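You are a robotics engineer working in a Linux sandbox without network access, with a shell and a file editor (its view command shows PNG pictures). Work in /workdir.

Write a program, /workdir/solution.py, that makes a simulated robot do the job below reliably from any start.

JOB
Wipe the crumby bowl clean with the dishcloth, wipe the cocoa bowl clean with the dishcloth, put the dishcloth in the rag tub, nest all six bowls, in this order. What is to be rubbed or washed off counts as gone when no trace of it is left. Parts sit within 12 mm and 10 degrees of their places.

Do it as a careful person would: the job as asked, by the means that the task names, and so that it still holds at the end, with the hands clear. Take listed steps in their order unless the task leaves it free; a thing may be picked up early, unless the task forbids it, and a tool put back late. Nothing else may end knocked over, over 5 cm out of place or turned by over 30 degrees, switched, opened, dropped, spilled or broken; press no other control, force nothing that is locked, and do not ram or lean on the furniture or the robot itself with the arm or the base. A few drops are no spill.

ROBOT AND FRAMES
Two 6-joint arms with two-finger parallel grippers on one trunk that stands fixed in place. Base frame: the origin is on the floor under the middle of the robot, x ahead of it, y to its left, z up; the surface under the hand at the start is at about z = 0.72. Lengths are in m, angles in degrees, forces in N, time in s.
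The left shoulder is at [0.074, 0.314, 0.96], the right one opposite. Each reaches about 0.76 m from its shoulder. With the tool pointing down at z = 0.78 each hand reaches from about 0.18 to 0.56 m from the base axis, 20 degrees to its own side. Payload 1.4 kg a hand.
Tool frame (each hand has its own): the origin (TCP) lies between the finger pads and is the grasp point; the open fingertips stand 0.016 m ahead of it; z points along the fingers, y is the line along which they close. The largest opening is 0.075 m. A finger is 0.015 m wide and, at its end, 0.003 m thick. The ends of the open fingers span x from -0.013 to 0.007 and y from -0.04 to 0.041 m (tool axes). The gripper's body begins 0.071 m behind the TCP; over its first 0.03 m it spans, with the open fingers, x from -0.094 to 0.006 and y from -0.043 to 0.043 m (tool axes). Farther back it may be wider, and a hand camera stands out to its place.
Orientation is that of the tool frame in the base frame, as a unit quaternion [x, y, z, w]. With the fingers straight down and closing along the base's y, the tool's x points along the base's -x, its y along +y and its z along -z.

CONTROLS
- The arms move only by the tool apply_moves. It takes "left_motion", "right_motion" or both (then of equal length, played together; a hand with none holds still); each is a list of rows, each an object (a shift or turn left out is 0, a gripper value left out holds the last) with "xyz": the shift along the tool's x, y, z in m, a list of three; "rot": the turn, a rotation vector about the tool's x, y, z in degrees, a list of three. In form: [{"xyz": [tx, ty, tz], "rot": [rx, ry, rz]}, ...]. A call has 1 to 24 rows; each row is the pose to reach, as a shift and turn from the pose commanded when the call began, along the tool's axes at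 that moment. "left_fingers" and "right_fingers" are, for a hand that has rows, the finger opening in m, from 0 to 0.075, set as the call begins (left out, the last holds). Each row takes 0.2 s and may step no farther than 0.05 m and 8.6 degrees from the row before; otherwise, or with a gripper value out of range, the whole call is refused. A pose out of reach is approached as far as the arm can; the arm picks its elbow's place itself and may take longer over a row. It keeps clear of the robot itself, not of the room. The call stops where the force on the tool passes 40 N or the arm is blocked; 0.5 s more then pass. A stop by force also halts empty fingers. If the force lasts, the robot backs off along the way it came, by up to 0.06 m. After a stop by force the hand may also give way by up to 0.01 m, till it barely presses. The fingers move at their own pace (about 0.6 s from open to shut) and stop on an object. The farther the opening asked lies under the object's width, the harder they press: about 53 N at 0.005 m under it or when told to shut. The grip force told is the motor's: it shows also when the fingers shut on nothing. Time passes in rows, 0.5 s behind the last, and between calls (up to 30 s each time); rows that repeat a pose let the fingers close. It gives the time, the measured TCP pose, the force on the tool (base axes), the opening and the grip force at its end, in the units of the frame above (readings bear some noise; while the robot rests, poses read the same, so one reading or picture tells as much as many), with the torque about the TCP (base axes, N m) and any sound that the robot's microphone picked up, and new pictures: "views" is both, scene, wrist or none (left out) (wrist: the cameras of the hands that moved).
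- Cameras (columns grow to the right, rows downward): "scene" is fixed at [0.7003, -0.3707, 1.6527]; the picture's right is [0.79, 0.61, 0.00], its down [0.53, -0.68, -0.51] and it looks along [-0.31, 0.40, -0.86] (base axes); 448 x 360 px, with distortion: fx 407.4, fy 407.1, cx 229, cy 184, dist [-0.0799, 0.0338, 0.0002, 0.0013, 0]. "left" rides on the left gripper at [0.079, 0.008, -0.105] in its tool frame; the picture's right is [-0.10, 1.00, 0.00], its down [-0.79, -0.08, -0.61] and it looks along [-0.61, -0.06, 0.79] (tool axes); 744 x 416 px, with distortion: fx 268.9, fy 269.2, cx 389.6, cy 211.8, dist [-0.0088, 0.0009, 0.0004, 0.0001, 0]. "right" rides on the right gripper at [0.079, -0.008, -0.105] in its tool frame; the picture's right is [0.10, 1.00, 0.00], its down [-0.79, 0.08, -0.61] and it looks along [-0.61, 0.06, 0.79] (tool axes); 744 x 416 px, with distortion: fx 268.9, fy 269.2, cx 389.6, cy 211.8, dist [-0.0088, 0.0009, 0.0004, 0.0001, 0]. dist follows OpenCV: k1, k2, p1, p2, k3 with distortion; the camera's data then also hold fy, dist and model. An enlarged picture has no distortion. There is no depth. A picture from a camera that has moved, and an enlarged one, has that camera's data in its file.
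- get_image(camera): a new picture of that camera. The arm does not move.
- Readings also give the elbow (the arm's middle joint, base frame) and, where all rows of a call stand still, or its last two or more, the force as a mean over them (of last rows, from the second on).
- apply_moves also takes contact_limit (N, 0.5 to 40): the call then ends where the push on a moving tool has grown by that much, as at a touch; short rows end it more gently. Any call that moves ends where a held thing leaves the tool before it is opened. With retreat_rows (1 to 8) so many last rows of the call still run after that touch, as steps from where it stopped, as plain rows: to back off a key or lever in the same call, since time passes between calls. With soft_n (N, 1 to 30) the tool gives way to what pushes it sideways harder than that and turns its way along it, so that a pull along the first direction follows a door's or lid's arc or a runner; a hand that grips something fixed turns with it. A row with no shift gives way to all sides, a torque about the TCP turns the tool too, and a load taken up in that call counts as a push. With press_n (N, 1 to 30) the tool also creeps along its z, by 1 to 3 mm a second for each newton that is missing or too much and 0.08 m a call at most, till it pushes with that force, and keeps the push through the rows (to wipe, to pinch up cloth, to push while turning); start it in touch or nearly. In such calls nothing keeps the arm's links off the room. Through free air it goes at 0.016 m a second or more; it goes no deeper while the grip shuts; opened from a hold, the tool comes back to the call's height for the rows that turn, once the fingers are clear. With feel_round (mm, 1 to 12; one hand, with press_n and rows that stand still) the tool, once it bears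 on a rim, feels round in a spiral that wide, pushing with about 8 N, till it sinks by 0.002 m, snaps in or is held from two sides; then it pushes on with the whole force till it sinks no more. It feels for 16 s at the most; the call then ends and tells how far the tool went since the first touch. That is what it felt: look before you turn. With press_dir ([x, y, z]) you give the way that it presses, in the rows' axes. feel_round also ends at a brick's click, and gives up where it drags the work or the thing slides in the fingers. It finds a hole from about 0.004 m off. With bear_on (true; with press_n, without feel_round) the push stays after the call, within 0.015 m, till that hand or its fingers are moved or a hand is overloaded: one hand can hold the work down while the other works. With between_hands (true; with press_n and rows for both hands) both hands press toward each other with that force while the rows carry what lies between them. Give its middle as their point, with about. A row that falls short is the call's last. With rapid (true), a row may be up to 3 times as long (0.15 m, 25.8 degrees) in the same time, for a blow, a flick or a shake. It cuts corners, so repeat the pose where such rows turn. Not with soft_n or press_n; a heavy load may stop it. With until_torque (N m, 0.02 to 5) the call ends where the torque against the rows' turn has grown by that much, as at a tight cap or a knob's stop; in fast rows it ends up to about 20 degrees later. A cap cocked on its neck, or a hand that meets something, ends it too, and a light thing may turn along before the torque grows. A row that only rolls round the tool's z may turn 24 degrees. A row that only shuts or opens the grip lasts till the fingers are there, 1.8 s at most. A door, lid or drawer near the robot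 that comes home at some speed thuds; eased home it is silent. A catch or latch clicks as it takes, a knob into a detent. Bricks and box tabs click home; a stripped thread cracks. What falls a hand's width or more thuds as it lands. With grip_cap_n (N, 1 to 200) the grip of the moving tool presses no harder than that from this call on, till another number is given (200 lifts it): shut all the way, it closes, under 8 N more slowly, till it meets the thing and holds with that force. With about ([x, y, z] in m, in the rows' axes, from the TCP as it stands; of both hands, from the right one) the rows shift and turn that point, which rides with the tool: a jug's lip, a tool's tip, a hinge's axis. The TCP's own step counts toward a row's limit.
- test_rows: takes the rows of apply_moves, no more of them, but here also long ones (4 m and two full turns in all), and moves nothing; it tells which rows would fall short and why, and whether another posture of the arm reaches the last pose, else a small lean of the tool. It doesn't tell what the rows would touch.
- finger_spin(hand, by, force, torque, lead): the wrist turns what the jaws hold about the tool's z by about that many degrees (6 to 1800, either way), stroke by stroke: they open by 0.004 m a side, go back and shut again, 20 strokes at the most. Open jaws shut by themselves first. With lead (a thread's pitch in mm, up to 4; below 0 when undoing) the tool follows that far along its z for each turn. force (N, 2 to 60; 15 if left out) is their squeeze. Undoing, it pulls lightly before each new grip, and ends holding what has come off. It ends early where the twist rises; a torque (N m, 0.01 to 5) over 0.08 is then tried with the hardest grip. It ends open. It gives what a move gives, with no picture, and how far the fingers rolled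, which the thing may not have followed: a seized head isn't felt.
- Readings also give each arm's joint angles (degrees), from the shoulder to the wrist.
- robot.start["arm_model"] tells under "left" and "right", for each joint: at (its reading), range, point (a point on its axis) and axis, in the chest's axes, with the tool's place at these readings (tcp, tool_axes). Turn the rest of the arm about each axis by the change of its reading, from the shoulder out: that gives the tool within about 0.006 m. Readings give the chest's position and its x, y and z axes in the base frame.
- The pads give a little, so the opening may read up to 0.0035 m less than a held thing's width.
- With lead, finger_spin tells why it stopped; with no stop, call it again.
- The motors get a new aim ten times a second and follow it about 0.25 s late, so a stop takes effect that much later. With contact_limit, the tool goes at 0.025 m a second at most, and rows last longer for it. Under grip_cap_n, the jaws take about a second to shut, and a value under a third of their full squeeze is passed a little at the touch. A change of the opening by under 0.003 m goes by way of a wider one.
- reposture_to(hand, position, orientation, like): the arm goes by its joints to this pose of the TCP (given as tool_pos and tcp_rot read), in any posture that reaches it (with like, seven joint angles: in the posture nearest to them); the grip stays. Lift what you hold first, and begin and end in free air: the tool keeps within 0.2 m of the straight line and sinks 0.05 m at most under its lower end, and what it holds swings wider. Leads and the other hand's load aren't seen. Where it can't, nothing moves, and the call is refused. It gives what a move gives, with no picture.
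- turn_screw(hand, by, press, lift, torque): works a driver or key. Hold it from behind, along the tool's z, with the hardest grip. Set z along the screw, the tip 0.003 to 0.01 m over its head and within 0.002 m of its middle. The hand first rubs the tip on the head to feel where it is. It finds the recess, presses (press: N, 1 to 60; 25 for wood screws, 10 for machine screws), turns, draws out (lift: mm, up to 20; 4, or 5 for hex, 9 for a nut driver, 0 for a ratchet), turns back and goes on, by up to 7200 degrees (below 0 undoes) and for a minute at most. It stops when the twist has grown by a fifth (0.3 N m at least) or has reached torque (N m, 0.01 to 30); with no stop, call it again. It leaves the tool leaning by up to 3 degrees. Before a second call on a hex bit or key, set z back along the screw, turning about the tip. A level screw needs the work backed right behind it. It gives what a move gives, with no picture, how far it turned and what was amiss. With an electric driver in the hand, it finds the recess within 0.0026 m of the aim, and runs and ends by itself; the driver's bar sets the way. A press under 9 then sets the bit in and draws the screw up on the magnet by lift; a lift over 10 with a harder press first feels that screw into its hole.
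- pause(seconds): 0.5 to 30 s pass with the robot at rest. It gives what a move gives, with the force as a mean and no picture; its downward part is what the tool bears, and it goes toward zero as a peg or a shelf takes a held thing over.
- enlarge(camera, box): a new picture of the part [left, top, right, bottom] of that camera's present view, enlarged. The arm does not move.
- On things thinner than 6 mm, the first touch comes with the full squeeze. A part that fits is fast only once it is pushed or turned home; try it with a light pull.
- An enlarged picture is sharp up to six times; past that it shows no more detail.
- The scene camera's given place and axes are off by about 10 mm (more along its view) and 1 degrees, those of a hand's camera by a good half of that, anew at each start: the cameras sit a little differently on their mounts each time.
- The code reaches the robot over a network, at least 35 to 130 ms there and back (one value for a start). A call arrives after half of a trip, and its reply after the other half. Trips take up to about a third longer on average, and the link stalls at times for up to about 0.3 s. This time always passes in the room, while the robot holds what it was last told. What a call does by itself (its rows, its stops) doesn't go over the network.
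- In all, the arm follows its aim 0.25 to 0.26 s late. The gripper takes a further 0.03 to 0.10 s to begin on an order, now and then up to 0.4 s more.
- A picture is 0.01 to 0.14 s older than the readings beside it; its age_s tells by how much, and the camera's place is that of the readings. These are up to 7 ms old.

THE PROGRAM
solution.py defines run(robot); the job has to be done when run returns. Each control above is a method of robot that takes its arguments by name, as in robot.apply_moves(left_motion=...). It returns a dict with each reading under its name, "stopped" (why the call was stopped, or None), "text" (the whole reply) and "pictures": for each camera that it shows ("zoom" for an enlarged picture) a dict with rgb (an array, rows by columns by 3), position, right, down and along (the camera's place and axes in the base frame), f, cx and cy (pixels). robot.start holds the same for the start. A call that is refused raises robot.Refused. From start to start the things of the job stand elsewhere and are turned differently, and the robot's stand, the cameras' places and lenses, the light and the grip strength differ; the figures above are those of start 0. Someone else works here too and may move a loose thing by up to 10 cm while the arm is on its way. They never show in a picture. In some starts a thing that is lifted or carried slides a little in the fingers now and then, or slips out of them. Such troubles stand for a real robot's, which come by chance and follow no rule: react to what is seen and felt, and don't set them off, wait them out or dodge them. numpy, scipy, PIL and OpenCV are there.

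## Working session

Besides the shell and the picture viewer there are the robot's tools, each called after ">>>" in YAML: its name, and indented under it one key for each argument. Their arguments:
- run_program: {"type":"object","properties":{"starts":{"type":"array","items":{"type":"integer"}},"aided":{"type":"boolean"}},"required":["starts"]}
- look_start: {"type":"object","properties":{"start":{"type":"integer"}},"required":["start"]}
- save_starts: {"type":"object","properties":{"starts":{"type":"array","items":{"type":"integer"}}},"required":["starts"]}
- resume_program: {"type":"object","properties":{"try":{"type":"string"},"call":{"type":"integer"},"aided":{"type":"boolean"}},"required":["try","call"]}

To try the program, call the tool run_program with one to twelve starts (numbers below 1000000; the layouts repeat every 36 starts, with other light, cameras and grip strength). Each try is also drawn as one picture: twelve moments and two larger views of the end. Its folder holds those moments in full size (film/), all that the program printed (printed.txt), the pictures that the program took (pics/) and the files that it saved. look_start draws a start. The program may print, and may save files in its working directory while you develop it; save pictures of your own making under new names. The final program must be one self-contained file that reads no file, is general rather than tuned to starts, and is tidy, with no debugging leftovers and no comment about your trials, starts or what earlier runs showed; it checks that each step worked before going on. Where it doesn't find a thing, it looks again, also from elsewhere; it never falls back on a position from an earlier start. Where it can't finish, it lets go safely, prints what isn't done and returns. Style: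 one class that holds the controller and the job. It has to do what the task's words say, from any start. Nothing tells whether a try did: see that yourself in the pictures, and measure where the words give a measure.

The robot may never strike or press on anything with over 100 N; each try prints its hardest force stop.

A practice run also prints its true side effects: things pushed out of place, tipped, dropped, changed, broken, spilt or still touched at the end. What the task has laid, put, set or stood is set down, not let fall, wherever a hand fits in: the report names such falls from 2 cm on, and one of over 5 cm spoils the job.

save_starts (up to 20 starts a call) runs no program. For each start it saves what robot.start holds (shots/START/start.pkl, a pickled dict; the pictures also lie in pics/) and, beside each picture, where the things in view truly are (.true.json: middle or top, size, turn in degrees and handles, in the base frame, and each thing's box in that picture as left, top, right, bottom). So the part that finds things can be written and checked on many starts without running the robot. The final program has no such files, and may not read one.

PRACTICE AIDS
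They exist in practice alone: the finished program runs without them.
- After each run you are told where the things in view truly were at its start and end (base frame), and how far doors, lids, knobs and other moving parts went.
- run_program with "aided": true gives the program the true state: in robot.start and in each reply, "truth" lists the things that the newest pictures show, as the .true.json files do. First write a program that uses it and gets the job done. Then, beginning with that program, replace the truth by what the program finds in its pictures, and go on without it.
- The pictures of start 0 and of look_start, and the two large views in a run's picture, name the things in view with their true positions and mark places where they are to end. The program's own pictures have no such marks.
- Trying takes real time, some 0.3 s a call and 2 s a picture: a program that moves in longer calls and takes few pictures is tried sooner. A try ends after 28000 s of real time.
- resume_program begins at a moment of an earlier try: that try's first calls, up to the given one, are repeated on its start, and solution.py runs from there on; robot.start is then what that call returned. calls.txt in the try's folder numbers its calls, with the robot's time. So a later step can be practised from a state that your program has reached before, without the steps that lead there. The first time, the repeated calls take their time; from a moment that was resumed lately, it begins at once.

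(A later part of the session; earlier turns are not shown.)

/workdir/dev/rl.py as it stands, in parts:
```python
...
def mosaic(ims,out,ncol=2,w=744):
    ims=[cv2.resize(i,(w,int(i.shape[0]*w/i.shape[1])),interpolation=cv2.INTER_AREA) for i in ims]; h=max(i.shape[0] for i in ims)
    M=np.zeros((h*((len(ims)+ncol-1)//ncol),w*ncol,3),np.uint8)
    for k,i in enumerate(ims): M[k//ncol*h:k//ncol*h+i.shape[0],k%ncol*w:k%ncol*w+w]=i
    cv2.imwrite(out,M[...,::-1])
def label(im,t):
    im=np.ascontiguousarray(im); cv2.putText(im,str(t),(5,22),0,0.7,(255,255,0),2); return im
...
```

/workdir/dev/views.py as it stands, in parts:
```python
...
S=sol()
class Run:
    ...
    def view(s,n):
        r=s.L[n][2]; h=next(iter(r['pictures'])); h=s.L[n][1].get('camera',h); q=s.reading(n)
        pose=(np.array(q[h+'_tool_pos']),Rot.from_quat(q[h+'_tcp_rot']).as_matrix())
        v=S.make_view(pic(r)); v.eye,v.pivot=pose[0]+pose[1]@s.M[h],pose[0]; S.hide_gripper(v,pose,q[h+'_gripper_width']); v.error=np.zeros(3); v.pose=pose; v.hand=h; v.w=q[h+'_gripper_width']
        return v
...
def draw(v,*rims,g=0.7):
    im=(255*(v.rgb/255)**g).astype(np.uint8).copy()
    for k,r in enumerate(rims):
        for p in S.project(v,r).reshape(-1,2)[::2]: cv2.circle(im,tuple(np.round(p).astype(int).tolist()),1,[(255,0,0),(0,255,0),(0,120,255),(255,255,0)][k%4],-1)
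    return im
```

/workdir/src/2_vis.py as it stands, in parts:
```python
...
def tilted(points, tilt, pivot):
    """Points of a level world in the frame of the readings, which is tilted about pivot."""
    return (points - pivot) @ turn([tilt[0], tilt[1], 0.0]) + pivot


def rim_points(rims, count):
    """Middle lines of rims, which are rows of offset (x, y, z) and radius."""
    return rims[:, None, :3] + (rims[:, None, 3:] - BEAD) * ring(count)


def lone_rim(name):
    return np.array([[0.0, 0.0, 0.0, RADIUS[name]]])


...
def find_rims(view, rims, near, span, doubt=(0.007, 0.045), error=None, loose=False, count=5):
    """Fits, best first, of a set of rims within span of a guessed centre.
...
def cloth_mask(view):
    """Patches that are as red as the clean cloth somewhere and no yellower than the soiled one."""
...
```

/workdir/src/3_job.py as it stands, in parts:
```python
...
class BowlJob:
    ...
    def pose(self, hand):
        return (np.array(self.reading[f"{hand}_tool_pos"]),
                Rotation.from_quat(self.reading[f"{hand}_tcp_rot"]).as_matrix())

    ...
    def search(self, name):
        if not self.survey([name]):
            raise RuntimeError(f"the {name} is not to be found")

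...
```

>>> run_program:
  starts: [2,15,24,20,29]
  aided: true

```text
start 2: the program ran to its end; ended at 384 s after 195 calls; force stops 0; side effects: none; picture: runs/013_start2/film.png
truly, at the start (base frame, m): dishcloth middle [0.415, -0.398, 0.725]; crumby bowl middle [0.563, -0.01, 0.75], turned -90.0 degrees; cocoa bowl middle [0.421, -0.231, 0.747], turned -93.0 degrees; rag tub top [0.736, -0.295, 0.724], turned -72.0 degrees; prep bowl middle [0.445, 0.186, 0.745], turned -93.0 degrees; prep bowl middle [0.8, 0.214, 0.743], turned -128.0 degrees; prep bowl middle [0.442, 0.38, 0.74], turned -35.0 degrees; prep bowl middle [0.379, 0.024, 0.738], turned -81.0 degrees
truly, at the end (base frame, m): dishcloth middle [0.743, -0.29, 0.738]; crumby bowl middle [0.576, -0.029, 0.75], turned -53.0 degrees; cocoa bowl middle [0.579, -0.028, 0.749], turned -84.0 degrees; rag tub top [0.733, -0.297, 0.724], turned -73.0 degrees; prep bowl middle [0.584, -0.022, 0.751], turned -96.0 degrees; prep bowl middle [0.8, 0.214, 0.743], turned -128.0 degrees; prep bowl middle [0.442, 0.38, 0.74], turned -35.0 degrees; prep bowl middle [0.379, 0.024, 0.738], turned -81.0 degrees
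truly, parts that move: pastry box lid flap turns from 90 (shut) to 0 (open) degrees: 0 at the start, 0 to 0 on the way, 0 at the end; pastry box left lid wing turns from 90 (shut) to 0 (open) degrees: 0 at the start, 0 to 0 on the way, 0 at the end; pastry box lid turns from 90 (shut) to 0 (open) degrees: 0 at the start, 0 to 0 on the way, 0 at the end; pastry box right lid wing turns from 90 (shut) to 0 (open) degrees: 0 at the start, 0 to 0 on the way, 0 at the end
Stopped: the large prep bowl is not to be found.
Not done, or not seen to be done: nest the bowls.

start 15: the program ran to its end; ended at 271 s after 187 calls; force stops 0; side effects: none; picture: runs/013_start15/film.png
truly, at the start (base frame, m): dishcloth middle [0.265, -0.298, 0.725]; crumby bowl middle [0.413, 0.09, 0.75], turned -90.0 degrees; cocoa bowl middle [0.264, -0.125, 0.747], turned -93.0 degrees; rag tub top [0.513, -0.143, 0.724], turned -67.0 degrees; prep bowl middle [0.316, 0.339, 0.745], turned -90.0 degrees; prep bowl middle [0.511, 0.351, 0.743], turned 100.0 degrees; prep bowl middle [0.305, 0.496, 0.74], turned -177.0 degrees; prep bowl middle [0.228, 0.092, 0.738], turned -75.0 degrees; rag tub middle [0.513, -0.143, 0.758], turned -67.0 degrees
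truly, at the end (base frame, m): dishcloth middle [0.521, -0.142, 0.738]; crumby bowl middle [0.431, 0.073, 0.75], turned -83.0 degrees; cocoa bowl middle [0.435, 0.085, 0.752], turned -155.0 degrees; rag tub top [0.513, -0.143, 0.724], turned -67.0 degrees; prep bowl middle [0.437, 0.082, 0.752], turned -135.0 degrees; prep bowl middle [0.437, 0.079, 0.751], turned 65.0 degrees; prep bowl middle [0.442, 0.081, 0.751], turned 124.0 degrees; prep bowl middle [0.437, 0.08, 0.751], turned 35.0 degrees; rag tub middle [0.513, -0.143, 0.758], turned -67.0 degrees; pastry box lid flap middle [0.37, -0.591, 0.721], turned to 0.0 degrees (shut 90.0, open 0.0)
truly, parts that move: pastry box lid flap turns from 90 (shut) to 0 (open) degrees: 0 at the start, 0 to 0 on the way, 0 at the end; pastry box left lid wing turns from 90 (shut) to 0 (open) degrees: 0 at the start, 0 to 0 on the way, 0 at the end; pastry box lid turns from 90 (shut) to 0 (open) degrees: 0 at the start, 0 to 0 on the way, 0 at the end; pastry box right lid wing turns from 90 (shut) to 0 (open) degrees: 0 at the start, 0 to 0 on the way, 0 at the end
All steps are done.

start 24: the program ran to its end; ended at 346 s after 235 calls; force stops 0; side effects: none; picture: runs/013_start24/film.png
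truly, at the start (base frame, m): dishcloth middle [0.415, -0.248, 0.725]; crumby bowl middle [0.563, 0.14, 0.75], turned -90.0 degrees; cocoa bowl middle [0.42, -0.069, 0.747], turned -87.0 degrees; rag tub top [0.624, -0.142, 0.724], turned -78.0 degrees; prep bowl middle [0.427, 0.365, 0.745], turned -90.0 degrees; prep bowl middle [0.661, 0.399, 0.743], turned 27.0 degrees; prep bowl middle [0.433, 0.538, 0.74], turned 96.0 degrees; prep bowl middle [0.381, 0.201, 0.738], turned -110.0 degrees; rag tub middle [0.624, -0.142, 0.758], turned -78.0 degrees
truly, at the end (base frame, m): dishcloth middle [0.626, -0.141, 0.738]; crumby bowl middle [0.469, 0.13, 0.75], turned -53.0 degrees; cocoa bowl middle [0.47, 0.13, 0.749], turned -75.0 degrees; rag tub top [0.624, -0.142, 0.724], turned -78.0 degrees; prep bowl middle [0.47, 0.126, 0.749], turned -94.0 degrees; prep bowl middle [0.468, 0.125, 0.749], turned 17.0 degrees; prep bowl middle [0.468, 0.122, 0.749], turned 54.0 degrees; prep bowl middle [0.47, 0.127, 0.749], turned -70.0 degrees
truly, parts that move: pastry box lid flap turns from 90 (shut) to 0 (open) degrees: 0 at the start, 0 to 0 on the way, 0 at the end; pastry box left lid wing turns from 90 (shut) to 0 (open) degrees: 0 at the start, 0 to 0 on the way, 0 at the end; pastry box lid turns from 90 (shut) to 0 (open) degrees: 0 at the start, 0 to 0 on the way, 0 at the end; pastry box right lid wing turns from 90 (shut) to 0 (open) degrees: 0 at the start, 0 to 0 on the way, 0 at the end
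All steps are done.

start 20: the program ran to its end; ended at 176 s after 92 calls; force stops 0; side effects: none; picture: runs/013_start20/film.png
truly, at the start (base frame, m): dishcloth middle [0.315, -0.398, 0.725]; crumby bowl middle [0.463, -0.01, 0.75], turned -90.0 degrees; cocoa bowl middle [0.319, -0.231, 0.747], turned -92.0 degrees; rag tub top [0.554, -0.258, 0.724], turned -124.0 degrees; prep bowl middle [0.317, 0.185, 0.745], turned -93.0 degrees; prep bowl middle [0.683, 0.168, 0.743], turned 120.0 degrees; prep bowl middle [0.431, 0.372, 0.74], turned -28.0 degrees; prep bowl middle [0.259, -0.049, 0.738], turned -84.0 degrees; rag tub middle [0.554, -0.258, 0.758], turned -124.0 degrees
truly, at the end (base frame, m): dishcloth middle [0.447, -0.388, 0.728]; crumby bowl middle [0.463, -0.01, 0.75], turned -90.0 degrees; cocoa bowl middle [0.319, -0.231, 0.747], turned -92.0 degrees; rag tub top [0.554, -0.258, 0.724], turned -124.0 degrees; prep bowl middle [0.317, 0.185, 0.745], turned -93.0 degrees; prep bowl middle [0.683, 0.168, 0.743], turned 120.0 degrees; prep bowl middle [0.431, 0.372, 0.74], turned -28.0 degrees; prep bowl middle [0.259, -0.049, 0.738], turned -84.0 degrees; rag tub middle [0.554, -0.258, 0.758], turned -124.0 degrees
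truly, parts that move: pastry box lid flap turns from 90 (shut) to 0 (open) degrees: 0 at the start, 0 to 0 on the way, 0 at the end; pastry box left lid wing turns from 90 (shut) to 0 (open) degrees: 0 at the start, 0 to 0 on the way, 0 at the end; pastry box lid turns from 90 (shut) to 0 (open) degrees: 0 at the start, 0 to 0 on the way, 0 at the end; pastry box right lid wing turns from 90 (shut) to 0 (open) degrees: 0 at the start, 0 to 0 on the way, 0 at the end
Stopped: the crumby bowl cannot be wiped.
Not done, or not seen to be done: wipe the crumby bowl; wipe the cocoa bowl; put the dishcloth in the rag tub; nest the bowls.

start 29: the program ran to its end; ended at 336 s after 213 calls; force stops 0; side effects: none; picture: runs/013_start29/film.png
truly, at the start (base frame, m): dishcloth middle [0.365, -0.448, 0.725]; crumby bowl middle [0.513, -0.06, 0.75], turned -90.0 degrees; cocoa bowl middle [0.367, -0.277, 0.747], turned -89.0 degrees; rag tub top [0.616, -0.328, 0.724], turned -120.0 degrees; prep bowl middle [0.361, 0.147, 0.745], turned -83.0 degrees; prep bowl middle [0.613, 0.193, 0.743], turned -23.0 degrees; prep bowl middle [0.357, 0.336, 0.74], turned 156.0 degrees; prep bowl middle [0.306, -0.097, 0.738], turned -94.0 degrees; rag tub middle [0.616, -0.328, 0.758], turned -120.0 degrees; empty tray trolley middle [0.55, 0.77, 0.937], turned 0.0 degrees
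truly, at the end (base frame, m): dishcloth middle [0.619, -0.327, 0.738]; crumby bowl middle [0.515, -0.059, 0.75], turned -89.0 degrees; cocoa bowl middle [0.516, -0.056, 0.749], turned -90.0 degrees; rag tub top [0.616, -0.328, 0.724], turned -120.0 degrees; prep bowl middle [0.519, -0.056, 0.749], turned -81.0 degrees; prep bowl middle [0.517, -0.059, 0.749], turned -24.0 degrees; prep bowl middle [0.519, -0.062, 0.749], turned 72.0 degrees; prep bowl middle [0.518, -0.058, 0.749], turned -119.0 degrees
truly, parts that move: pastry box lid flap turns from 90 (shut) to 0 (open) degrees: 0 at the start, 0 to 0 on the way, 0 at the end; pastry box left lid wing turns from 90 (shut) to 0 (open) degrees: 0 at the start, 0 to 0 on the way, 0 at the end; pastry box lid turns from 90 (shut) to 0 (open) degrees: 0 at the start, 0 to 0 on the way, 0 at the end; pastry box right lid wing turns from 90 (shut) to 0 (open) degrees: 0 at the start, 0 to 0 on the way, 0 at the end
All steps are done.
```

```bash
cd /workdir; grep -v "move .* True" runs/013_start20/dbg.txt | cut -c1-150 | sed -n 3,42p
```

```text
0-28 t80 survey -> True rag[8, 6] cru[6, 0] dis[-16, -19] sma[-1, -2] coc[0, -12] lar[2, -2] tin[0, -4] med[0, 5]
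28-28 t80 wipe_stance right crumby bowl -> (0.094, 0.244) 
28-28 t80 bring_within_reach crumby bowl -> None 
28-28 t80 wipe_stance right cocoa bowl -> (0.215, 0.000) 
28-28 t80 bring_within_reach cocoa bowl -> None 
31-31 t94 sight cocoa bowl -> fit[317.7, -221.2, 769.0] tilt[1.2, -2.4] s0.50 v1.00 err[-1.3, 9.8, -3.0] E-5,3.7,-2.1
31-31 t94 sight rag tub -> None  E-5,3.7,-2.1
31-31 t94 sight_cloth -> cloth[ 0.305 -0.384] a0.0136 w1.00 
33-33 t98 sight cocoa bowl -> None  E-5,3.7,-2.1
33-33 t98 sight rag tub -> None  E-5,3.7,-2.1
33-33 t98 sight_cloth -> cloth[ 0.311 -0.388] a0.0116 w0.95 
34-35 t103 press right 7 -> True [0.3032, -0.3876, 0.7364] F[-1.5, -0.5, 10.0] w0.0601 
35-36 t106 press right 5 -> True [0.3026, -0.3871, 0.7359] F[-0.2, -1.2, 10.5] w0.0044 
28-37 t108 pick_cloth right -> None 
37-37 t108 wipe_stance right crumby bowl -> (-1.215, 0.122) 
39-39 t111 sight crumby bowl -> fit[468.7, -18.2, 770.7] tilt[2.6, -2.8] s0.91 v0.57 err[5.7, -8.2, -6.8] E-5,3.3,-2.4
41-41 t112 sight crumby bowl -> None  E-5,3.3,-2.4
39-42 t115 rub right crumby bowl -> False 
42-42 t115 wipe_stance right crumby bowl -> (-1.229, 0.122) 
44-44 t117 sight crumby bowl -> fit[469.5, -18.7, 770.0] tilt[2.4, -3.6] s0.87 v0.57 err[6.5, -8.7, -7.5] E-6,2.9,-2.9
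46-46 t118 sight crumby bowl -> None  E-6,2.9,-2.9
44-47 t120 rub right crumby bowl -> False 
47-47 t120 wipe_stance right crumby bowl -> (-1.231, 0.122) 
49-49 t122 sight crumby bowl -> fit[469.0, -19.2, 770.0] tilt[2.5, -2.7] s0.89 v0.56 err[6.0, -9.2, -7.5] E-6,2.8,-2.8
51-51 t123 sight crumby bowl -> None  E-6,2.8,-2.8
49-52 t126 rub right crumby bowl -> False 
52-52 t126 wipe_stance right crumby bowl -> (-1.231, 0.122) 
54-54 t128 sight crumby bowl -> fit[468.9, -18.7, 770.0] tilt[2.4, -3.0] s0.87 v0.56 err[5.9, -8.7, -7.5] E-7,2.6,-2.9
56-56 t129 sight crumby bowl -> None  E-7,2.6,-2.9
54-57 t132 rub right crumby bowl -> False 
57-57 t132 wipe_stance right crumby bowl -> (-1.230, 0.122) 
59-59 t133 sight crumby bowl -> fit[469.5, -20.2, 769.9] tilt[2.3, -3.2] s0.87 v0.57 err[6.5, -10.2, -7.6] E-7,2.5,-3.0
61-61 t135 sight crumby bowl -> None  E-7,2.5,-3.0
59-62 t137 rub right crumby bowl -> False 
62-62 t137 wipe_stance right crumby bowl -> (-1.233, 0.122) 
64-64 t139 sight crumby bowl -> fit[470.5, -19.1, 770.0] tilt[2.6, -3.2] s0.87 v0.57 err[7.5, -9.1, -7.5] E-7,2.6,-3.1
66-66 t141 sight crumby bowl -> None  E-7,2.6,-3.1
64-67 t143 rub right crumby bowl -> False 
67-67 t143 wipe_stance right crumby bowl -> (-1.232, 0.122) 
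69-69 t144 sight crumby bowl -> fit[470.4, -19.2, 770.3] tilt[2.6, -3.2] s0.88 v0.56 err[7.4, -9.2, -7.2] E-7,2.6,-3.1
```

```bash
cd /workdir && awk '/stow_cloth/{f=1} f' runs/013_start2/dbg.txt | cut -c1-170 | grep -v "^.* move .* True" | head -70
```

```text
70-83 t167 stow_cloth -> True 
83-83 t167 plan_grip cocoa bowl -> (right, 2.880, 1, 0.506) 
86-86 t175 sight cocoa bowl -> fit[416.2, -221.2, 776.7] tilt[-2.2, 4.4] s0.78 v0.84 err[-4.8, 9.8, 4.7] E2,-0.4,4.2
88-88 t176 sight cocoa bowl -> fit[417.0, -220.7, 778.6] tilt[-3.0, 3.5] s0.76 v0.63 err[-4.0, 10.3, 6.6] E4,-1.4,3.9
92-92 t181 sight_held right -> None p[-11.9, -0.2, -9.6] a[-28.3, 2.6] w0.0059 F56.8
83-92 t181 pick_bowl cocoa bowl -> right 
92-94 t185 carry right -> True 
96-96 t186 sight_held right -> None p[-11.7, 0.1, -10.3] a[-28.5, 2.9] w0.0059 F56.9
96-96 t186 sight_nest -> fit[572.4, -15.4, 784.8] tilt[-2.4, 4.6] s0.63 v0.26 err[-2.6, 13.6, 7.3] E4,-1.4,3.9
96-96 t186 seat_pose right -> fit[572.4, -15.4, 784.8] tilt[-2.4, 4.6] s0.63 v0.26 err[-2.6, 13.6, 7.3]
98-98 t188 sight_held right -> None p[-11.3, 0.1, -9.7] a[-28.5, 2.9] w0.0059 F56.3
98-98 t188 seat_pose right -> fit[569.8, -14.8, 785.6] tilt[-2.7, 4.4] s0.54 v0.23 err[-5.2, 14.2, 8.1]
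100-100 t190 sight_held right -> None p[-10.3, -0.6, -11.5] a[-28.8, 2.5] w0.0059 F57.3
100-100 t190 seat_pose right -> fit[569.8, -14.8, 785.6] tilt[-2.7, 4.4] s0.54 v0.23 err[-5.2, 14.2, 8.1]
102-102 t192 sight_held right -> None p[-11.7, 0.4, -11.3] a[-28.6, 3.0] w0.0059 F56.5
102-102 t192 seat_pose right -> fit[569.8, -14.8, 785.6] tilt[-2.7, 4.4] s0.54 v0.23 err[-5.2, 14.2, 8.1]
105-106 t196 let_go right 0.015 -> None TRUE [0.576, -0.029] [5, 1, 1]t2
102-107 t199 set_down right -> None TRUE [0.576, -0.029] [4, -2, -1]t0
94-107 t199 seat right -> True 
83-107 t199 transfer cocoa bowl -> True 
109-109 t201 sight_nest -> fit[576.7, -20.7, 788.5] tilt[-2.1, 3.2] s0.79 v0.76 err[0.7, 8.3, 11.0] E7,-1.7,3.6
107-109 t201 sits_in_nest cocoa bowl -> True [2, -5] TRUE [0.576, -0.029] [4, -2, -1]t0
109-109 t201 plan_grip large prep bowl -> (left, 2.618, 1, 0.506) 
112-112 t209 sight large prep bowl -> fit[441.2, 181.0, 772.1] tilt[-1.4, 5.2] s0.83 v0.88 err[-3.8, -5.0, 4.1] E1,-2.2,5.1
114-114 t210 sight large prep bowl -> fit[442.6, 180.2, 774.0] tilt[-1.6, 4.8] s0.76 v0.83 err[-2.4, -5.8, 6.0] E3,-2.0,5.0
118-118 t215 sight_held left -> None p[-7.9, -0.3, -8.2] a[-30.1, 2.5] w0.0067 F57.3
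109-118 t215 pick_bowl large prep bowl -> left 
118-120 t219 carry left -> True 
122-122 t221 sight_held left -> None p[-7.9, 0.4, -6.0] a[-30.0, 2.2] w0.0063 F57.4
122-122 t221 sight_nest -> fit[575.2, -33.6, 781.2] tilt[1.5, 5.9] s0.60 v0.30 err[-0.8, -4.6, 3.7] E3,-2.0,5.0
122-122 t221 seat_pose left -> fit[575.2, -33.6, 781.2] tilt[1.5, 5.9] s0.60 v0.30 err[-0.8, -4.6, 3.7]
124-124 t223 sight_held left -> None p[-7.3, -0.7, -5.0] a[-29.9, 1.6] w0.0064 F57.0
124-124 t223 seat_pose left -> fit[575.2, -33.6, 781.2] tilt[1.5, 5.9] s0.60 v0.30 err[-0.8, -4.6, 3.7]
126-126 t224 sight_held left -> None p[-7.5, -1.0, -5.2] a[-30.0, 1.7] w0.0064 F57.5
126-126 t224 seat_pose left -> fit[575.2, -33.6, 781.2] tilt[1.5, 5.9] s0.60 v0.30 err[-0.8, -4.6, 3.7]
128-128 t226 sight_held left -> None p[-7.7, 0.6, -6.6] a[-29.9, 2.5] w0.0063 F56.8
128-128 t226 seat_pose left -> fit[575.2, -33.6, 781.2] tilt[1.5, 5.9] s0.60 v0.30 err[-0.8, -4.6, 3.7]
135-136 t235 let_go left 0.015 -> None TRUE [0.576, -0.029] [5, -1, -1]t0 [11, 4, 2]t3
128-137 t237 set_down left -> None TRUE [0.576, -0.029] [3, 1, -1]t0 [8, 7, 1]t2
120-137 t237 seat left -> True 
109-137 t237 transfer large prep bowl -> True 
139-139 t239 sight_nest -> fit[597.8, -49.6, 768.9] tilt[-3.0, 2.4] s0.60 v0.84 err[21.8, -20.6, -8.6] E3,-2.0,5.0
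142-142 t246 sight_nest -> fit[572.2, -76.9, 758.4] tilt[-1.4, 5.1] s0.60 v0.82 err[-3.8, -47.9, -19.1] E3,-2.0,5.0
144-144 t249 sight_nest -> fit[594.4, -74.5, 775.3] tilt[-2.7, 4.8] s0.64 v0.92 err[18.4, -45.5, -2.2] E1,-2.2,4.9
144-153 t266 survey -> True coc[15, -46] lar[-19, -14] dis[28, -12] tin[-14, 2] sma[22, -5] rag[-6, 2] cru[18, -45] med[-5, -23]
144-153 t266 search large prep bowl -> None 
137-153 t266 sits_in_nest large prep bowl -> False [3, 6] TRUE [0.576, -0.029] [3, 1, -1]t0 [8, 7, 1]t2
153-153 t266 plan_grip large prep bowl -> (right, 3.142, 1, 0.855) 
155-155 t278 sight large prep bowl -> None  E6,-0.3,4.0
158-158 t282 sight large prep bowl -> None  E6,-0.3,4.0
158-194 t376 survey -> False coc[15, -46] lar[-19, -14] dis[20, -21] tin[0, -18] sma[8, 0] rag[-4, 2] cru[-5, -16] med[-4, -11]
cpu 126
```

```bash
cd /workdir && export OMP_NUM_THREADS=1 && cat > dev/t_x.py <<'E'
from views import *
ims=[]
R=Run('013_start20'); v=R.view(41); v.clear[cv2.dilate(S.cloth_mask(v),np.ones((7,7)))>0]=0; v.error=np.array([-.005,*np.radians([3.3,-2.4])])
f=S.find_rims(v,S.lone_rim(S.CRUMBY),np.array([.4687,-.0182,.777]),.03)[0]; print(f.centre,f.score,f.seen); ims.append(label(draw(v,f.rim),'20:41'))
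R=Run('013_start2')
for n in (109,139,142,144,122):
    v=R.view(n); print(n,v.hand,v.pose[0].round(3),v.eye.round(3),np.degrees(np.arccos(-v.pose[1][2,2])))
    l=[l for l in R.dbg if l.startswith(f'{n}-{n} ') and 'sight_nest' in l][0]; c=np.array(eval(re.search(r'fit(\[.*?\])',l)[1]))/1000; t=np.radians(eval(re.search(r'tilt(\[.*?\])',l)[1]))
    rim=S.tilted(c+S.rim_points(S.lone_rim(S.CRUMBY),200),t,v.pivot)
    ims.append(label(draw(v,rim),n))
mosaic(ims,'dev/a.png',2,744)
E
python dev/t_x.py
```

```text
[ 0.46802447 -0.01917198  0.76707023] 1.01744969951785 0.15
109 right [ 0.549 -0.068  0.883] [ 0.564 -0.152  0.997] 24.51726033209116
139 left [ 0.52  -0.051  0.906] [ 0.446 -0.088  1.003] 25.14881605782875
142 left [0.572 0.024 0.914] [0.589 0.094 1.018] 23.983803311790062
144 left [0.501 0.008 0.914] [0.462 0.101 0.99 ] 23.19462168427918
122 left [ 0.575 -0.016  0.854] [ 0.485 -0.053  0.936] 30.251516136730142
```

View /workdir/dev/a.png

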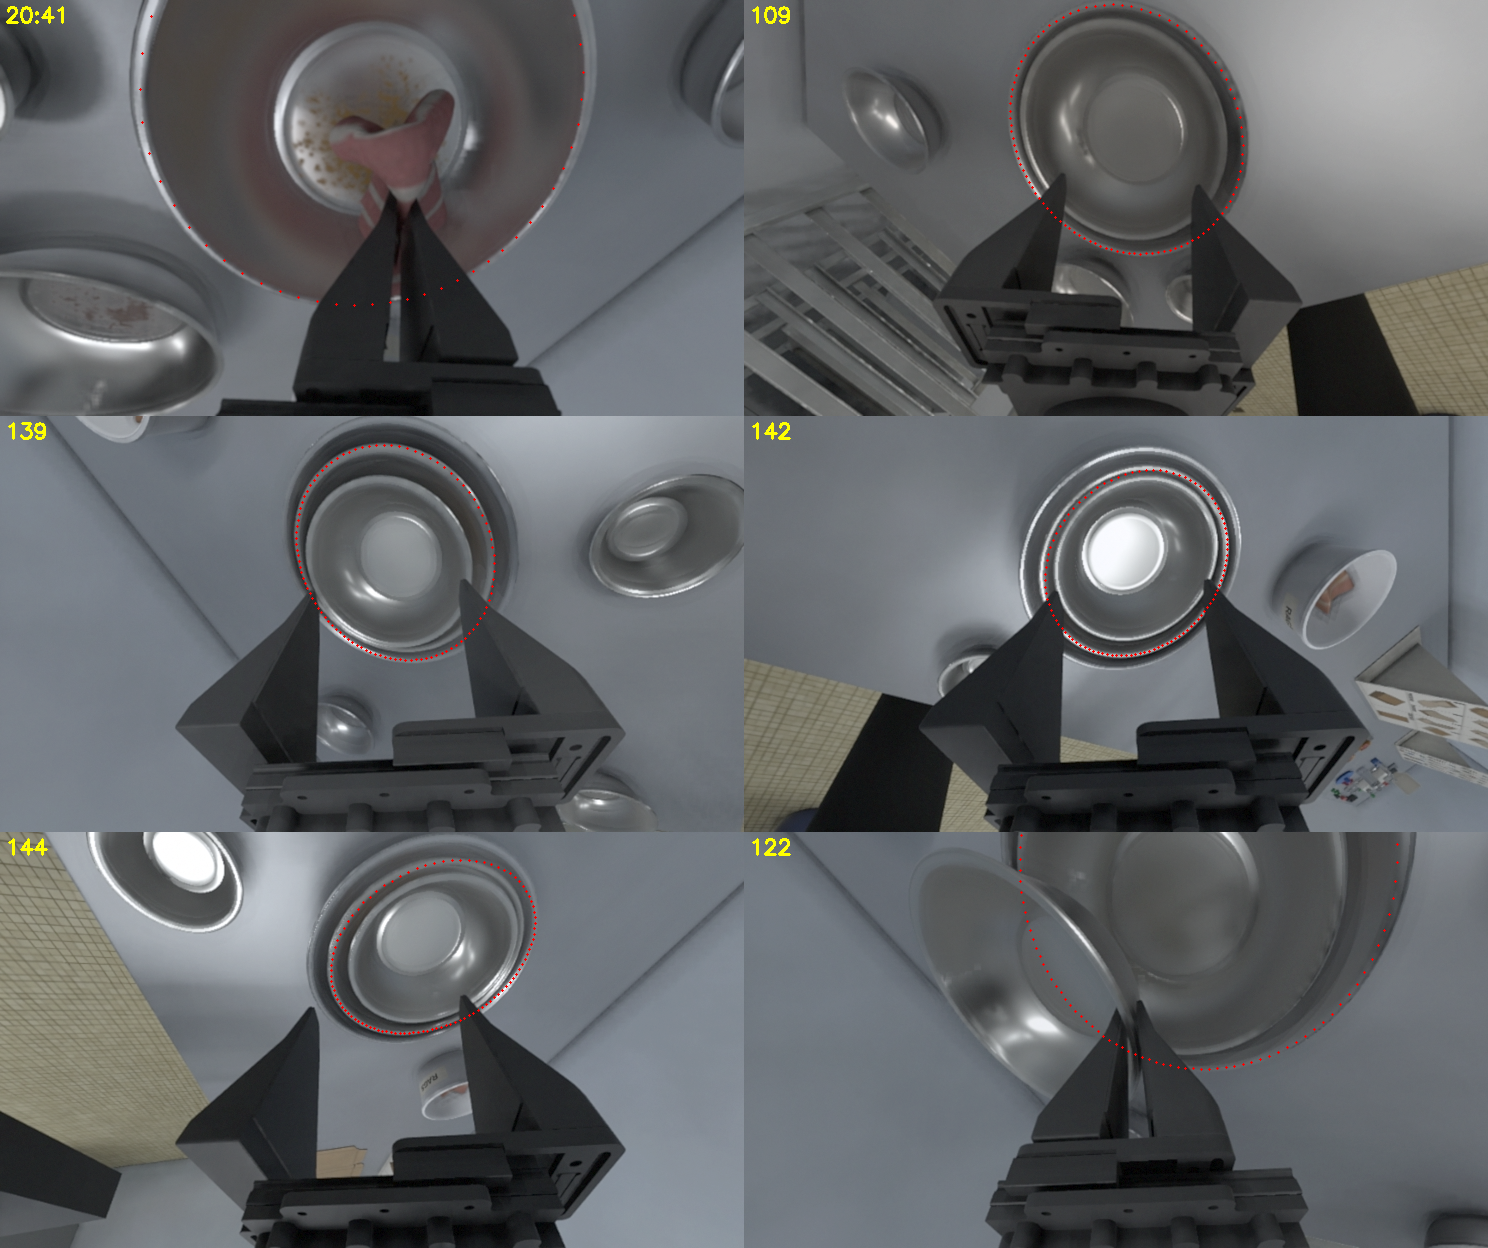

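```bash
cd /workdir && for s in 15 24 29; do echo == $s; grep -E "let_go|sits_in|sight_nest|!!|SOUND|secure|traces_in|press right [5-9] .*w0.0[0-9]*|pick_bowl|cloth_in_tub|search|relocate" runs/013_start$s/dbg.txt | grep -v "press right 5" | sed 's/ prep bowl//; s/TRUE \[[^]]*\]//' | cut -c1-150; done
```

```text
== 15
16-17 t39 press right 7 -> True [0.2645, -0.2987, 0.7365] F[-0.7, -0.1, 10.1] w0.0601 
29-32 t68 traces_in crumby bowl 0 -> ([], True) 
41-47 t94 traces_in cocoa bowl 0 -> ([], True) 
52-53 t108 let_go right 0.028 -> None  
54-56 t111 cloth_in_tub right -> True 
56-65 t121 pick_bowl cocoa bowl -> right 
69-69 t127 sight_nest -> fit[437.7, 70.5, 768.4] tilt[3.6, -3.6] s0.86 v0.41 err[7.7, -0.5, -9.1] E1,2.4,-5.0
77-78 t136 let_go right 0.015 -> None  [5, 12, 3]t1
81-81 t140 sight_nest -> fit[438.3, 62.6, 770.9] tilt[2.7, -2.4] s0.70 v0.89 err[7.3, -10.4, -6.6] E-2,2.5,-4.0
79-81 t140 sits_in_nest cocoa bowl -> True [3, 9]  [5, 11, 2]t2
81-90 t151 pick_bowl large -> left 
94-94 t158 sight_nest -> fit[435.5, 80.3, 777.4] tilt[-0.2, -2.4] s0.88 v0.40 err[4.5, 7.3, -0.1] E1,0.9,-2.3
103-104 t168 let_go left 0.015 -> None  [4, 12, 2]t2 [9, 14, 2]t2
107-107 t172 sight_nest -> fit[430.0, 87.2, 776.3] tilt[1.7, -3.5] s0.74 v0.86 err[-1.0, 14.2, -1.2] E0,1.2,-2.7
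105-107 t172 sits_in_nest large -> True [3, 7] [5, 8]  [4, 12, 2]t2 [7, 12, 2]t2
107-115 t181 pick_bowl medium -> left 
119-119 t188 sight_nest -> fit[435.1, 85.4, 777.4] tilt[0.3, -3.2] s0.77 v0.51 err[4.1, 12.4, -0.1] E-0,1.1,-2.7
129-130 t199 let_go left 0.015 -> None  [4, 12, 2]t2 [7, 10, 2]t2 [9, 9, 3]t1
133-133 t202 sight_nest -> fit[430.5, 82.5, 777.8] tilt[0.3, -3.2] s0.69 v0.91 err[-0.5, 9.5, 0.3] E0,0.8,-2.9
131-133 t202 sits_in_nest medium -> True [2, 9] [3, 8] [5, 6]  [4, 12, 2]t2 [6, 9, 2]t2 [8, 8, 1]t2
133-141 t212 pick_bowl small -> left 
146-146 t220 sight_nest -> fit[434.8, 81.7, 777.5] tilt[0.0, -2.5] s0.82 v0.57 err[3.8, 8.7, -0.0] E1,1.1,-2.2
155-156 t230 let_go left 0.015 -> None  [4, 12, 2]t2 [6, 9, 2]t2 [6, 5, 1]t2 [8, 6, 1]t2
159-159 t233 sight_nest -> fit[430.3, 78.4, 781.7] tilt[-1.7, -3.4] s0.71 v0.93 err[-0.7, 5.4, 4.2] E2,-0.0,-2.7
157-159 t233 sits_in_nest small -> True [2, 10] [3, 9] [2, 4] [6, 5]  [4, 12, 2]t2 [6, 9, 2]t2 [6, 5, 1]t2 [10, 6, 1]t2
159-167 t244 pick_bowl tiny -> left 
174-174 t255 sight_nest -> fit[432.4, 73.4, 783.7] tilt[-0.7, -5.3] s0.73 v0.67 err[1.4, 0.4, 6.2] E4,-1.3,-4.3
182-183 t264 let_go left 0.016 -> None  [4, 12, 2]t2 [6, 9, 2]t2 [6, 6, 1]t2 [10, 7, 1]t2 [6, 6, 3]t6
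186-186 t268 sight_nest -> fit[429.9, 76.4, 781.4] tilt[-2.1, -2.9] s0.68 v0.92 err[-1.1, 3.4, 3.9] E4,-1.6,-3.7
184-186 t268 sits_in_nest tiny -> True [0, 11] [2, 8] [2, 4] [7, 7] [2, 6]  [4, 12, 2]t2 [6, 9, 2]t2 [6, 6, 1]t2 [11, 8, 1]t2 [6, 7, 1]t2
== 24
22-30 t73 pick_bowl tiny -> left 
34-35 t81 let_go left 0.016 -> None  
38-48 t98 pick_bowl crumby bowl -> left 
51-52 t105 let_go left 0.014 -> None  
61-62 t122 press right 7 -> True [0.4207, -0.2519, 0.7391] F[-2.5, -0.7, 8.1] w0.0599 
75-78 t149 traces_in crumby bowl 0 -> ([], True) 
88-91 t172 traces_in cocoa bowl 0 -> ([], True) 
96-97 t184 let_go right 0.028 -> None  
98-100 t190 cloth_in_tub right -> True 
100-109 t202 pick_bowl cocoa bowl -> right 
113-113 t208 sight_nest -> fit[469.9, 139.2, 782.1] tilt[0.9, 1.1] s0.91 v0.38 err[2.9, 9.2, 4.6] E1,1.3,1.2
122-123 t218 let_go right 0.016 -> None  [5, 5, 0]t1
126-126 t221 sight_nest -> fit[469.5, 135.7, 781.1] tilt[0.2, 1.6] s0.79 v0.86 err[0.5, 5.7, 3.6] E2,0.8,1.4
124-126 t221 sits_in_nest cocoa bowl -> True [-2, -1]  [0, 0, -1]t0
126-135 t234 pick_bowl large -> left 
139-139 t239 sight_nest -> fit[473.8, 125.1, 779.8] tilt[1.3, 1.1] s0.76 v0.49 err[4.8, -4.9, 2.3] E2,1.1,2.5
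147-148 t248 let_go left 0.016 -> None  [1, 0, -1]t0 [11, 2, 2]t3
151-151 t252 sight_nest -> fit[471.1, 134.8, 772.0] tilt[3.7, 1.4] s0.72 v0.88 err[2.1, 4.8, -5.5] E-1,2.2,2.1
149-151 t252 sits_in_nest large -> True [-2, -3] [7, 1]  [1, 0, -1]t0 [11, 3, 2]t2
151-161 t262 pick_bowl medium -> left 
165-165 t268 sight_nest -> fit[472.7, 126.6, 782.2] tilt[1.0, 2.2] s0.73 v0.51 err[3.7, -3.4, 4.7] E2,1.1,2.9
175-176 t278 let_go left 0.016 -> None  [1, 0, -1]t0 [10, 1, 2]t3 [15, 2, 2]t3
179-179 t282 sight_nest -> fit[459.3, 127.8, 772.7] tilt[1.8, 4.7] s0.69 v0.85 err[-9.7, -2.2, -4.8] E-1,1.4,3.6
177-179 t282 sits_in_nest medium -> True [3, -1] [6, -1] [-2, 1]  [1, 0, -1]t0 [4, 0, -1]t0 [-5, -1, 1]t3
179-188 t292 pick_bowl small -> left 
194-194 t301 sight_nest -> fit[464.1, 125.2, 779.1] tilt[-0.1, 3.8] s0.67 v0.57 err[-4.9, -4.8, 1.6] E1,-0.2,3.0
204-205 t311 let_go left 0.016 -> None  [1, 0, -1]t0 [1, -4, -1]t0 [-1, -5, -1]t0 [3, -3, 0]t1
208-208 t315 sight_nest -> fit[466.1, 115.3, 774.6] tilt[-1.4, 2.4] s0.63 v0.88 err[-2.9, -14.7, -2.9] E-0,-0.6,2.8
206-208 t315 sits_in_nest small -> True [-1, 6] [-2, 4] [-3, 3] [0, 4]  [1, 0, -1]t0 [1, -4, -1]t0 [-1, -5, -1]t0 [2, -4, -1]t0
208-217 t324 pick_bowl tiny -> left 
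222-222 t331 sight_nest -> fit[465.6, 115.6, 778.9] tilt[-0.2, 4.3] s0.82 v0.57 err[-3.4, -14.4, 1.4] E2,-0.7,3.7
230-231 t339 let_go left 0.016 -> None  [1, 0, -1]t0 [1, -4, -1]t0 [-1, -5, -1]t0 [0, -7, 1]t3 [2, -3, 1]t3
234-234 t343 sight_nest -> fit[466.4, 117.1, 779.7] tilt[0.4, 2.7] s0.70 v0.89 err[-2.6, -12.9, 2.2] E2,-0.2,3.3
232-234 t343 sits_in_nest tiny -> True [0, 8] [-1, 5] [-4, 3] [-3, 0] [-1, 4]  [1, 0, -1]t0 [1, -4, -1]t0 [-1, -5, -1]t0 [-1, -8, -1]t0 [1, -3, -1]t0
== 29
24-25 t71 press right 7 -> True [0.3665, -0.4596, 0.7383] F[-2.0, 1.4, 9.5] w0.0598 
37-40 t103 traces_in crumby bowl 0 -> ([], True) 
49-52 t126 traces_in cocoa bowl 0 -> ([], True) 
57-58 t139 let_go right 0.028 -> None  
59-61 t144 cloth_in_tub right -> True 
61-69 t155 pick_bowl cocoa bowl -> right 
73-73 t161 sight_nest -> fit[513.2, -51.4, 778.8] tilt[1.9, 1.8] s0.72 v0.38 err[0.2, 8.6, 1.3] E-0,1.3,1.7
82-83 t171 let_go right 0.016 -> None  [4, 5, 0]t1
86-86 t176 sight_nest -> fit[515.0, -54.2, 779.5] tilt[-0.4, 1.1] s0.83 v0.87 err[0.0, 4.8, 2.0] E1,0.6,1.5
84-86 t176 sits_in_nest cocoa bowl -> True [0, 4]  [1, 4, -1]t0
86-96 t186 pick_bowl large -> right 
102-102 t195 sight_nest -> fit[515.5, -54.8, 781.3] tilt[0.2, 3.0] s0.76 v0.49 err[0.5, 4.2, 3.8] E3,0.2,1.6
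112-113 t206 let_go right 0.015 -> None  [1, 3, -1]t0 [6, 3, 1]t2
116-116 t210 sight_nest -> fit[513.3, -52.9, 779.6] tilt[0.5, 1.9] s0.86 v0.88 err[-1.7, 6.1, 2.1] E3,0.3,1.7
114-116 t210 sits_in_nest large -> True [0, 3] [4, 4]  [1, 3, -1]t0 [6, 4, -1]t0
116-125 t223 pick_bowl medium -> left 
129-129 t228 sight_nest -> fit[515.2, -67.7, 782.6] tilt[-0.1, 2.2] s0.79 v0.43 err[0.2, -8.7, 5.1] E-4,-2.0,2.2
137-138 t237 let_go left 0.016 -> None  [1, 3, -1]t0 [6, 2, -1]t0 [9, -2, -1]t0
141-141 t240 sight_nest -> fit[511.9, -68.3, 781.6] tilt[-0.7, 3.1] s0.70 v0.88 err[-3.1, -9.3, 4.1] E-1,-1.5,2.5
139-141 t240 sits_in_nest medium -> True [1, 3] [3, 4] [5, 0]  [1, 3, -1]t0 [4, 4, -1]t0 [7, 0, -1]t0
141-149 t252 pick_bowl small -> left 
150 !! stopped in row 7 (left hand): the held thing left the tool; the commanded pose is now the measured one
150-150 t254 secure left -> False 
151-154 t262 pick_bowl small -> None 
154-162 t271 pick_bowl small -> left 
168-168 t279 sight_nest -> fit[517.0, -64.8, 784.5] tilt[1.9, 0.9] s0.84 v0.43 err[2.0, -5.8, 7.0] E-0,-1.4,2.2
177-178 t289 let_go left 0.015 -> None  [1, 3, -1]t0 [4, 4, -1]t0 [6, 0, -1]t0 [10, -1, -1]t0
181-181 t293 sight_nest -> fit[514.2, -68.0, 786.9] tilt[0.3, 1.7] s0.72 v0.88 err[-0.8, -9.0, 9.4] E4,-0.7,2.0
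179-181 t293 sits_in_nest small -> True [1, 3] [3, 4] [1, 4] [4, 2]  [1, 3, -1]t0 [4, 4, -1]t0 [1, 2, -1]t0 [5, 1, -1]t0
181-187 t305 pick_bowl tiny -> None 
187-195 t312 pick_bowl tiny -> right 
199-199 t318 sight_nest -> fit[511.9, -57.6, 778.9] tilt[-0.9, 3.3] s0.81 v0.57 err[-3.1, 1.4, 1.4] E1,-1.0,2.2
208-209 t328 let_go right 0.016 -> None  [1, 3, -1]t0 [4, 3, -1]t0 [2, 0, -1]t0 [3, -1, 2]t5 [2, 3, 3]t5
212-212 t332 sight_nest -> fit[513.0, -55.0, 783.1] tilt[-0.6, 1.7] s0.69 v0.90 err[-2.0, 4.0, 5.6] E3,-0.8,2.0
210-212 t332 sits_in_nest tiny -> True [0, 4] [3, 4] [0, 1] [3, -2] [1, 2]  [1, 3, -1]t0 [4, 3, -1]t0 [2, 0, -1]t0 [4, -3, -1]t0 [3, 1, -1]t0
```

```bash
cd /workdir && awk -F'[- ]' '$1>=65 && $2<=79' runs/013_start15/dbg.txt | cut -c1-150; echo; awk -F'[- ]' '$1>=139 && $2<=149' runs/013_start24/dbg.txt | cut -c1-150; echo;  awk -F'[- ]' '$1>=146 && $2<=157' runs/013_start29/dbg.txt | cut -c1-150; awk -F'[- ]' '$1>=126 && $2<=137' runs/013_start2/dbg.txt | cut -c1-150
```

```text
65-65 t121 sight_held right -> None p[-7.7, -0.9, -6.3] a[30.4, 0.7] w0.0057 F56.8
65-67 t125 move right -> True err[-7.0, -10.5, -7.1] z0.8477 w0.0057 
65-67 t125 carry right -> True 
67-68 t127 move right -> True err[-1.9, 1.0, 2.6] z0.8627 w0.0057 
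69-69 t127 sight_held right -> None p[-7.3, 1.1, -5.6] a[31.1, 0.2] w0.0057 F56.4
69-69 t127 sight_nest -> fit[437.7, 70.5, 768.4] tilt[3.6, -3.6] s0.86 v0.41 err[7.7, -0.5, -9.1] E1,2.4,-5.0
69-69 t127 seat_pose right -> fit[437.7, 70.5, 768.4] tilt[3.6, -3.6] s0.86 v0.41 err[7.7, -0.5, -9.1]
69-70 t129 move right -> True err[2.5, 2.0, -2.5] z0.8387 w0.0057 
71-71 t129 sight_held right -> None p[-7.6, 0.1, -6.4] a[30.9, 0.5] w0.0057 F57.3
71-71 t129 seat_pose right -> fit[440.2, 67.9, 768.2] tilt[3.8, -3.5] s0.42 v0.24 err[10.2, -3.1, -9.3]
71-72 t131 move right -> True err[-0.8, 2.6, 3.5] z0.7981 w0.0057 
73-73 t131 sight_held right -> None p[-8.0, -0.2, -6.4] a[31.0, 0.7] w0.0057 F57.0
73-73 t131 seat_pose right -> fit[440.2, 67.9, 768.2] tilt[3.8, -3.5] s0.42 v0.24 err[10.2, -3.1, -9.3]
73-74 t133 move right -> True err[0.1, 2.5, 1.4] z0.7802 w0.0057 
75-75 t133 sight_held right -> None p[-7.5, 0.2, -6.0] a[30.9, 0.5] w0.0057 F56.9
75-75 t133 seat_pose right -> fit[440.2, 67.9, 768.2] tilt[3.8, -3.5] s0.42 v0.24 err[10.2, -3.1, -9.3]
75-76 t134 move right -> True err[3.4, 3.6, 2.4] z0.7744 w0.0057 
76-77 t135 move right -> True err[2.3, 4.0, 3.2] z0.7736 w0.0057 
77-78 t136 let_go right 0.015 -> None TRUE [0.431, 0.073] [5, 12, 3]t1
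78-79 t138 move right -> True err[4.6, 3.6, 3.1] z0.8487 w0.0146 
75-79 t138 set_down right -> None TRUE [0.431, 0.073] [5, 11, 2]t2
67-79 t138 seat right -> True 
cpu 51

139-139 t239 sight_held left -> None p[-8.8, -1.4, -4.6] a[30.0, 3.0] w0.0073 F50.3
139-139 t239 sight_nest -> fit[473.8, 125.1, 779.8] tilt[1.3, 1.1] s0.76 v0.49 err[4.8, -4.9, 2.3] E2,1.1,2.5
139-139 t239 seat_pose left -> fit[473.8, 125.1, 779.8] tilt[1.3, 1.1] s0.76 v0.49 err[4.8, -4.9, 2.3]
139-140 t242 move left -> True err[-1.1, 4.5, -5.6] z0.8416 w0.0072 
141-141 t242 sight_held left -> None p[-8.3, -0.9, -4.2] a[30.1, 2.6] w0.0072 F49.8
141-141 t242 seat_pose left -> fit[468.0, 124.7, 779.8] tilt[1.6, 1.0] s0.67 v0.26 err[-1.0, -5.3, 2.3]
141-142 t244 move left -> True err[2.8, 2.4, 5.2] z0.8105 w0.0072 
143-143 t244 sight_held left -> None p[-8.2, -0.5, -3.0] a[30.0, 2.3] w0.0072 F49.9
143-143 t244 seat_pose left -> fit[468.0, 124.7, 779.8] tilt[1.6, 1.0] s0.67 v0.26 err[-1.0, -5.3, 2.3]
143-144 t245 move left -> True err[3.2, 1.4, 3.8] z0.794 w0.0072 
145-145 t245 sight_held left -> None p[-8.2, -0.9, -5.3] a[30.3, 3.0] w0.0072 F49.8
145-145 t245 seat_pose left -> fit[468.0, 124.7, 779.8] tilt[1.6, 1.0] s0.67 v0.26 err[-1.0, -5.3, 2.3]
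145-146 t246 move left -> True err[2.4, -1.3, 1.8] z0.7831 w0.0072 
146-147 t247 move left -> True err[3.3, -1.4, 2.1] z0.7812 w0.0072 
147-148 t248 let_go left 0.016 -> None TRUE [0.469, 0.13] [1, 0, -1]t0 [11, 2, 2]t3
148-149 t251 move left -> True err[3.5, 0.3, 1.1] z0.8522 w0.0161 
145-149 t251 set_down left -> None TRUE [0.469, 0.13] [1, 0, -1]t0 [11, 3, 2]t2
cpu 70

147-148 t252 move left -> True err[-2.8, 1.0, -0.4] z0.7808 w0.0071 
149-149 t252 sight_held left -> None p[-8.3, -1.2, -4.0] a[21.5, 3.0] w0.0071 F59.7
150 !! stopped in row 7 (left hand): the held thing left the tool; the commanded pose is now the measured one
149-150 t254 move left -> False err[-113.8, 264.5, -0.6] z0.8398 w0.0001 
149-150 t254 carry left -> False 
150-150 t254 secure left -> False 
150-151 t255 move left -> True err[-1.5, 1.3, -1.8] z0.888 w0.0001 
150-151 t255 put_aside left -> None 
151-151 t255 plan_grip small prep bowl -> (left, 2.618, 1, 0.367) 
151-152 t260 move left -> True err[-0.1, -1.5, 0.3] z0.858 w0.0381 
153-153 t260 sight small prep bowl -> fit[335.5, 311.1, 756.1] tilt[-1.8, 1.4] s0.62 v0.80 err[1.5, 5.1, -2.4] E-2,-1.6,2.5
153-154 t262 move left -> True err[-0.3, 0.2, -0.1] z0.8576 w0.0381 
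151-154 t262 pick_bowl small prep bowl -> None 
151-154 t262 transfer small prep bowl -> False 
154-154 t262 plan_grip small prep bowl -> (left, 4.451, -1, 0.367) 
154-155 t265 move left -> True err[1.3, -0.1, 0.2] z0.8579 w0.0381 
156-156 t265 sight small prep bowl -> fit[333.9, 300.2, 759.4] tilt[-2.1, 2.3] s0.61 v0.93 err[-0.1, -5.8, 0.9] E-1,-1.8,2.4
156-157 t267 move left -> True err[-0.5, 0.6, 0.4] z0.7937 w0.0381 
cpu 72
126-126 t224 sight_held left -> None p[-7.5, -1.0, -5.2] a[-30.0, 1.7] w0.0064 F57.5
126-126 t224 seat_pose left -> fit[575.2, -33.6, 781.2] tilt[1.5, 5.9] s0.60 v0.30 err[-0.8, -4.6, 3.7]
126-127 t226 move left -> True err[2.6, -2.6, 7.8] z0.7969 w0.0063 
128-128 t226 sight_held left -> None p[-7.7, 0.6, -6.6] a[-29.9, 2.5] w0.0063 F56.8
128-128 t226 seat_pose left -> fit[575.2, -33.6, 781.2] tilt[1.5, 5.9] s0.60 v0.30 err[-0.8, -4.6, 3.7]
128-129 t228 move left -> True err[3.7, -1.8, 7.4] z0.7889 w0.0063 
129-130 t229 move left -> True err[3.1, -1.9, 3.7] z0.7886 w0.0063 
130-131 t230 move left -> True err[3.3, -1.7, 3.8] z0.7884 w0.0063 
131-132 t231 move left -> True err[3.3, -1.8, 4.1] z0.7885 w0.0063 
132-133 t232 move left -> True err[3.2, -2.1, 3.7] z0.7882 w0.0063 
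133-134 t233 move left -> True err[3.4, -2.1, 4.3] z0.7885 w0.0063 
134-135 t234 move left -> True err[3.4, -2.1, 4.1] z0.7886 w0.0063 
135-136 t235 let_go left 0.015 -> None TRUE [0.576, -0.029] [5, -1, -1]t0 [11, 4, 2]t3
136-137 t237 move left -> True err[2.6, -1.4, -0.9] z0.8555 w0.0151 
128-137 t237 set_down left -> None TRUE [0.576, -0.029] [3, 1, -1]t0 [8, 7, 1]t2
cpu 126
```

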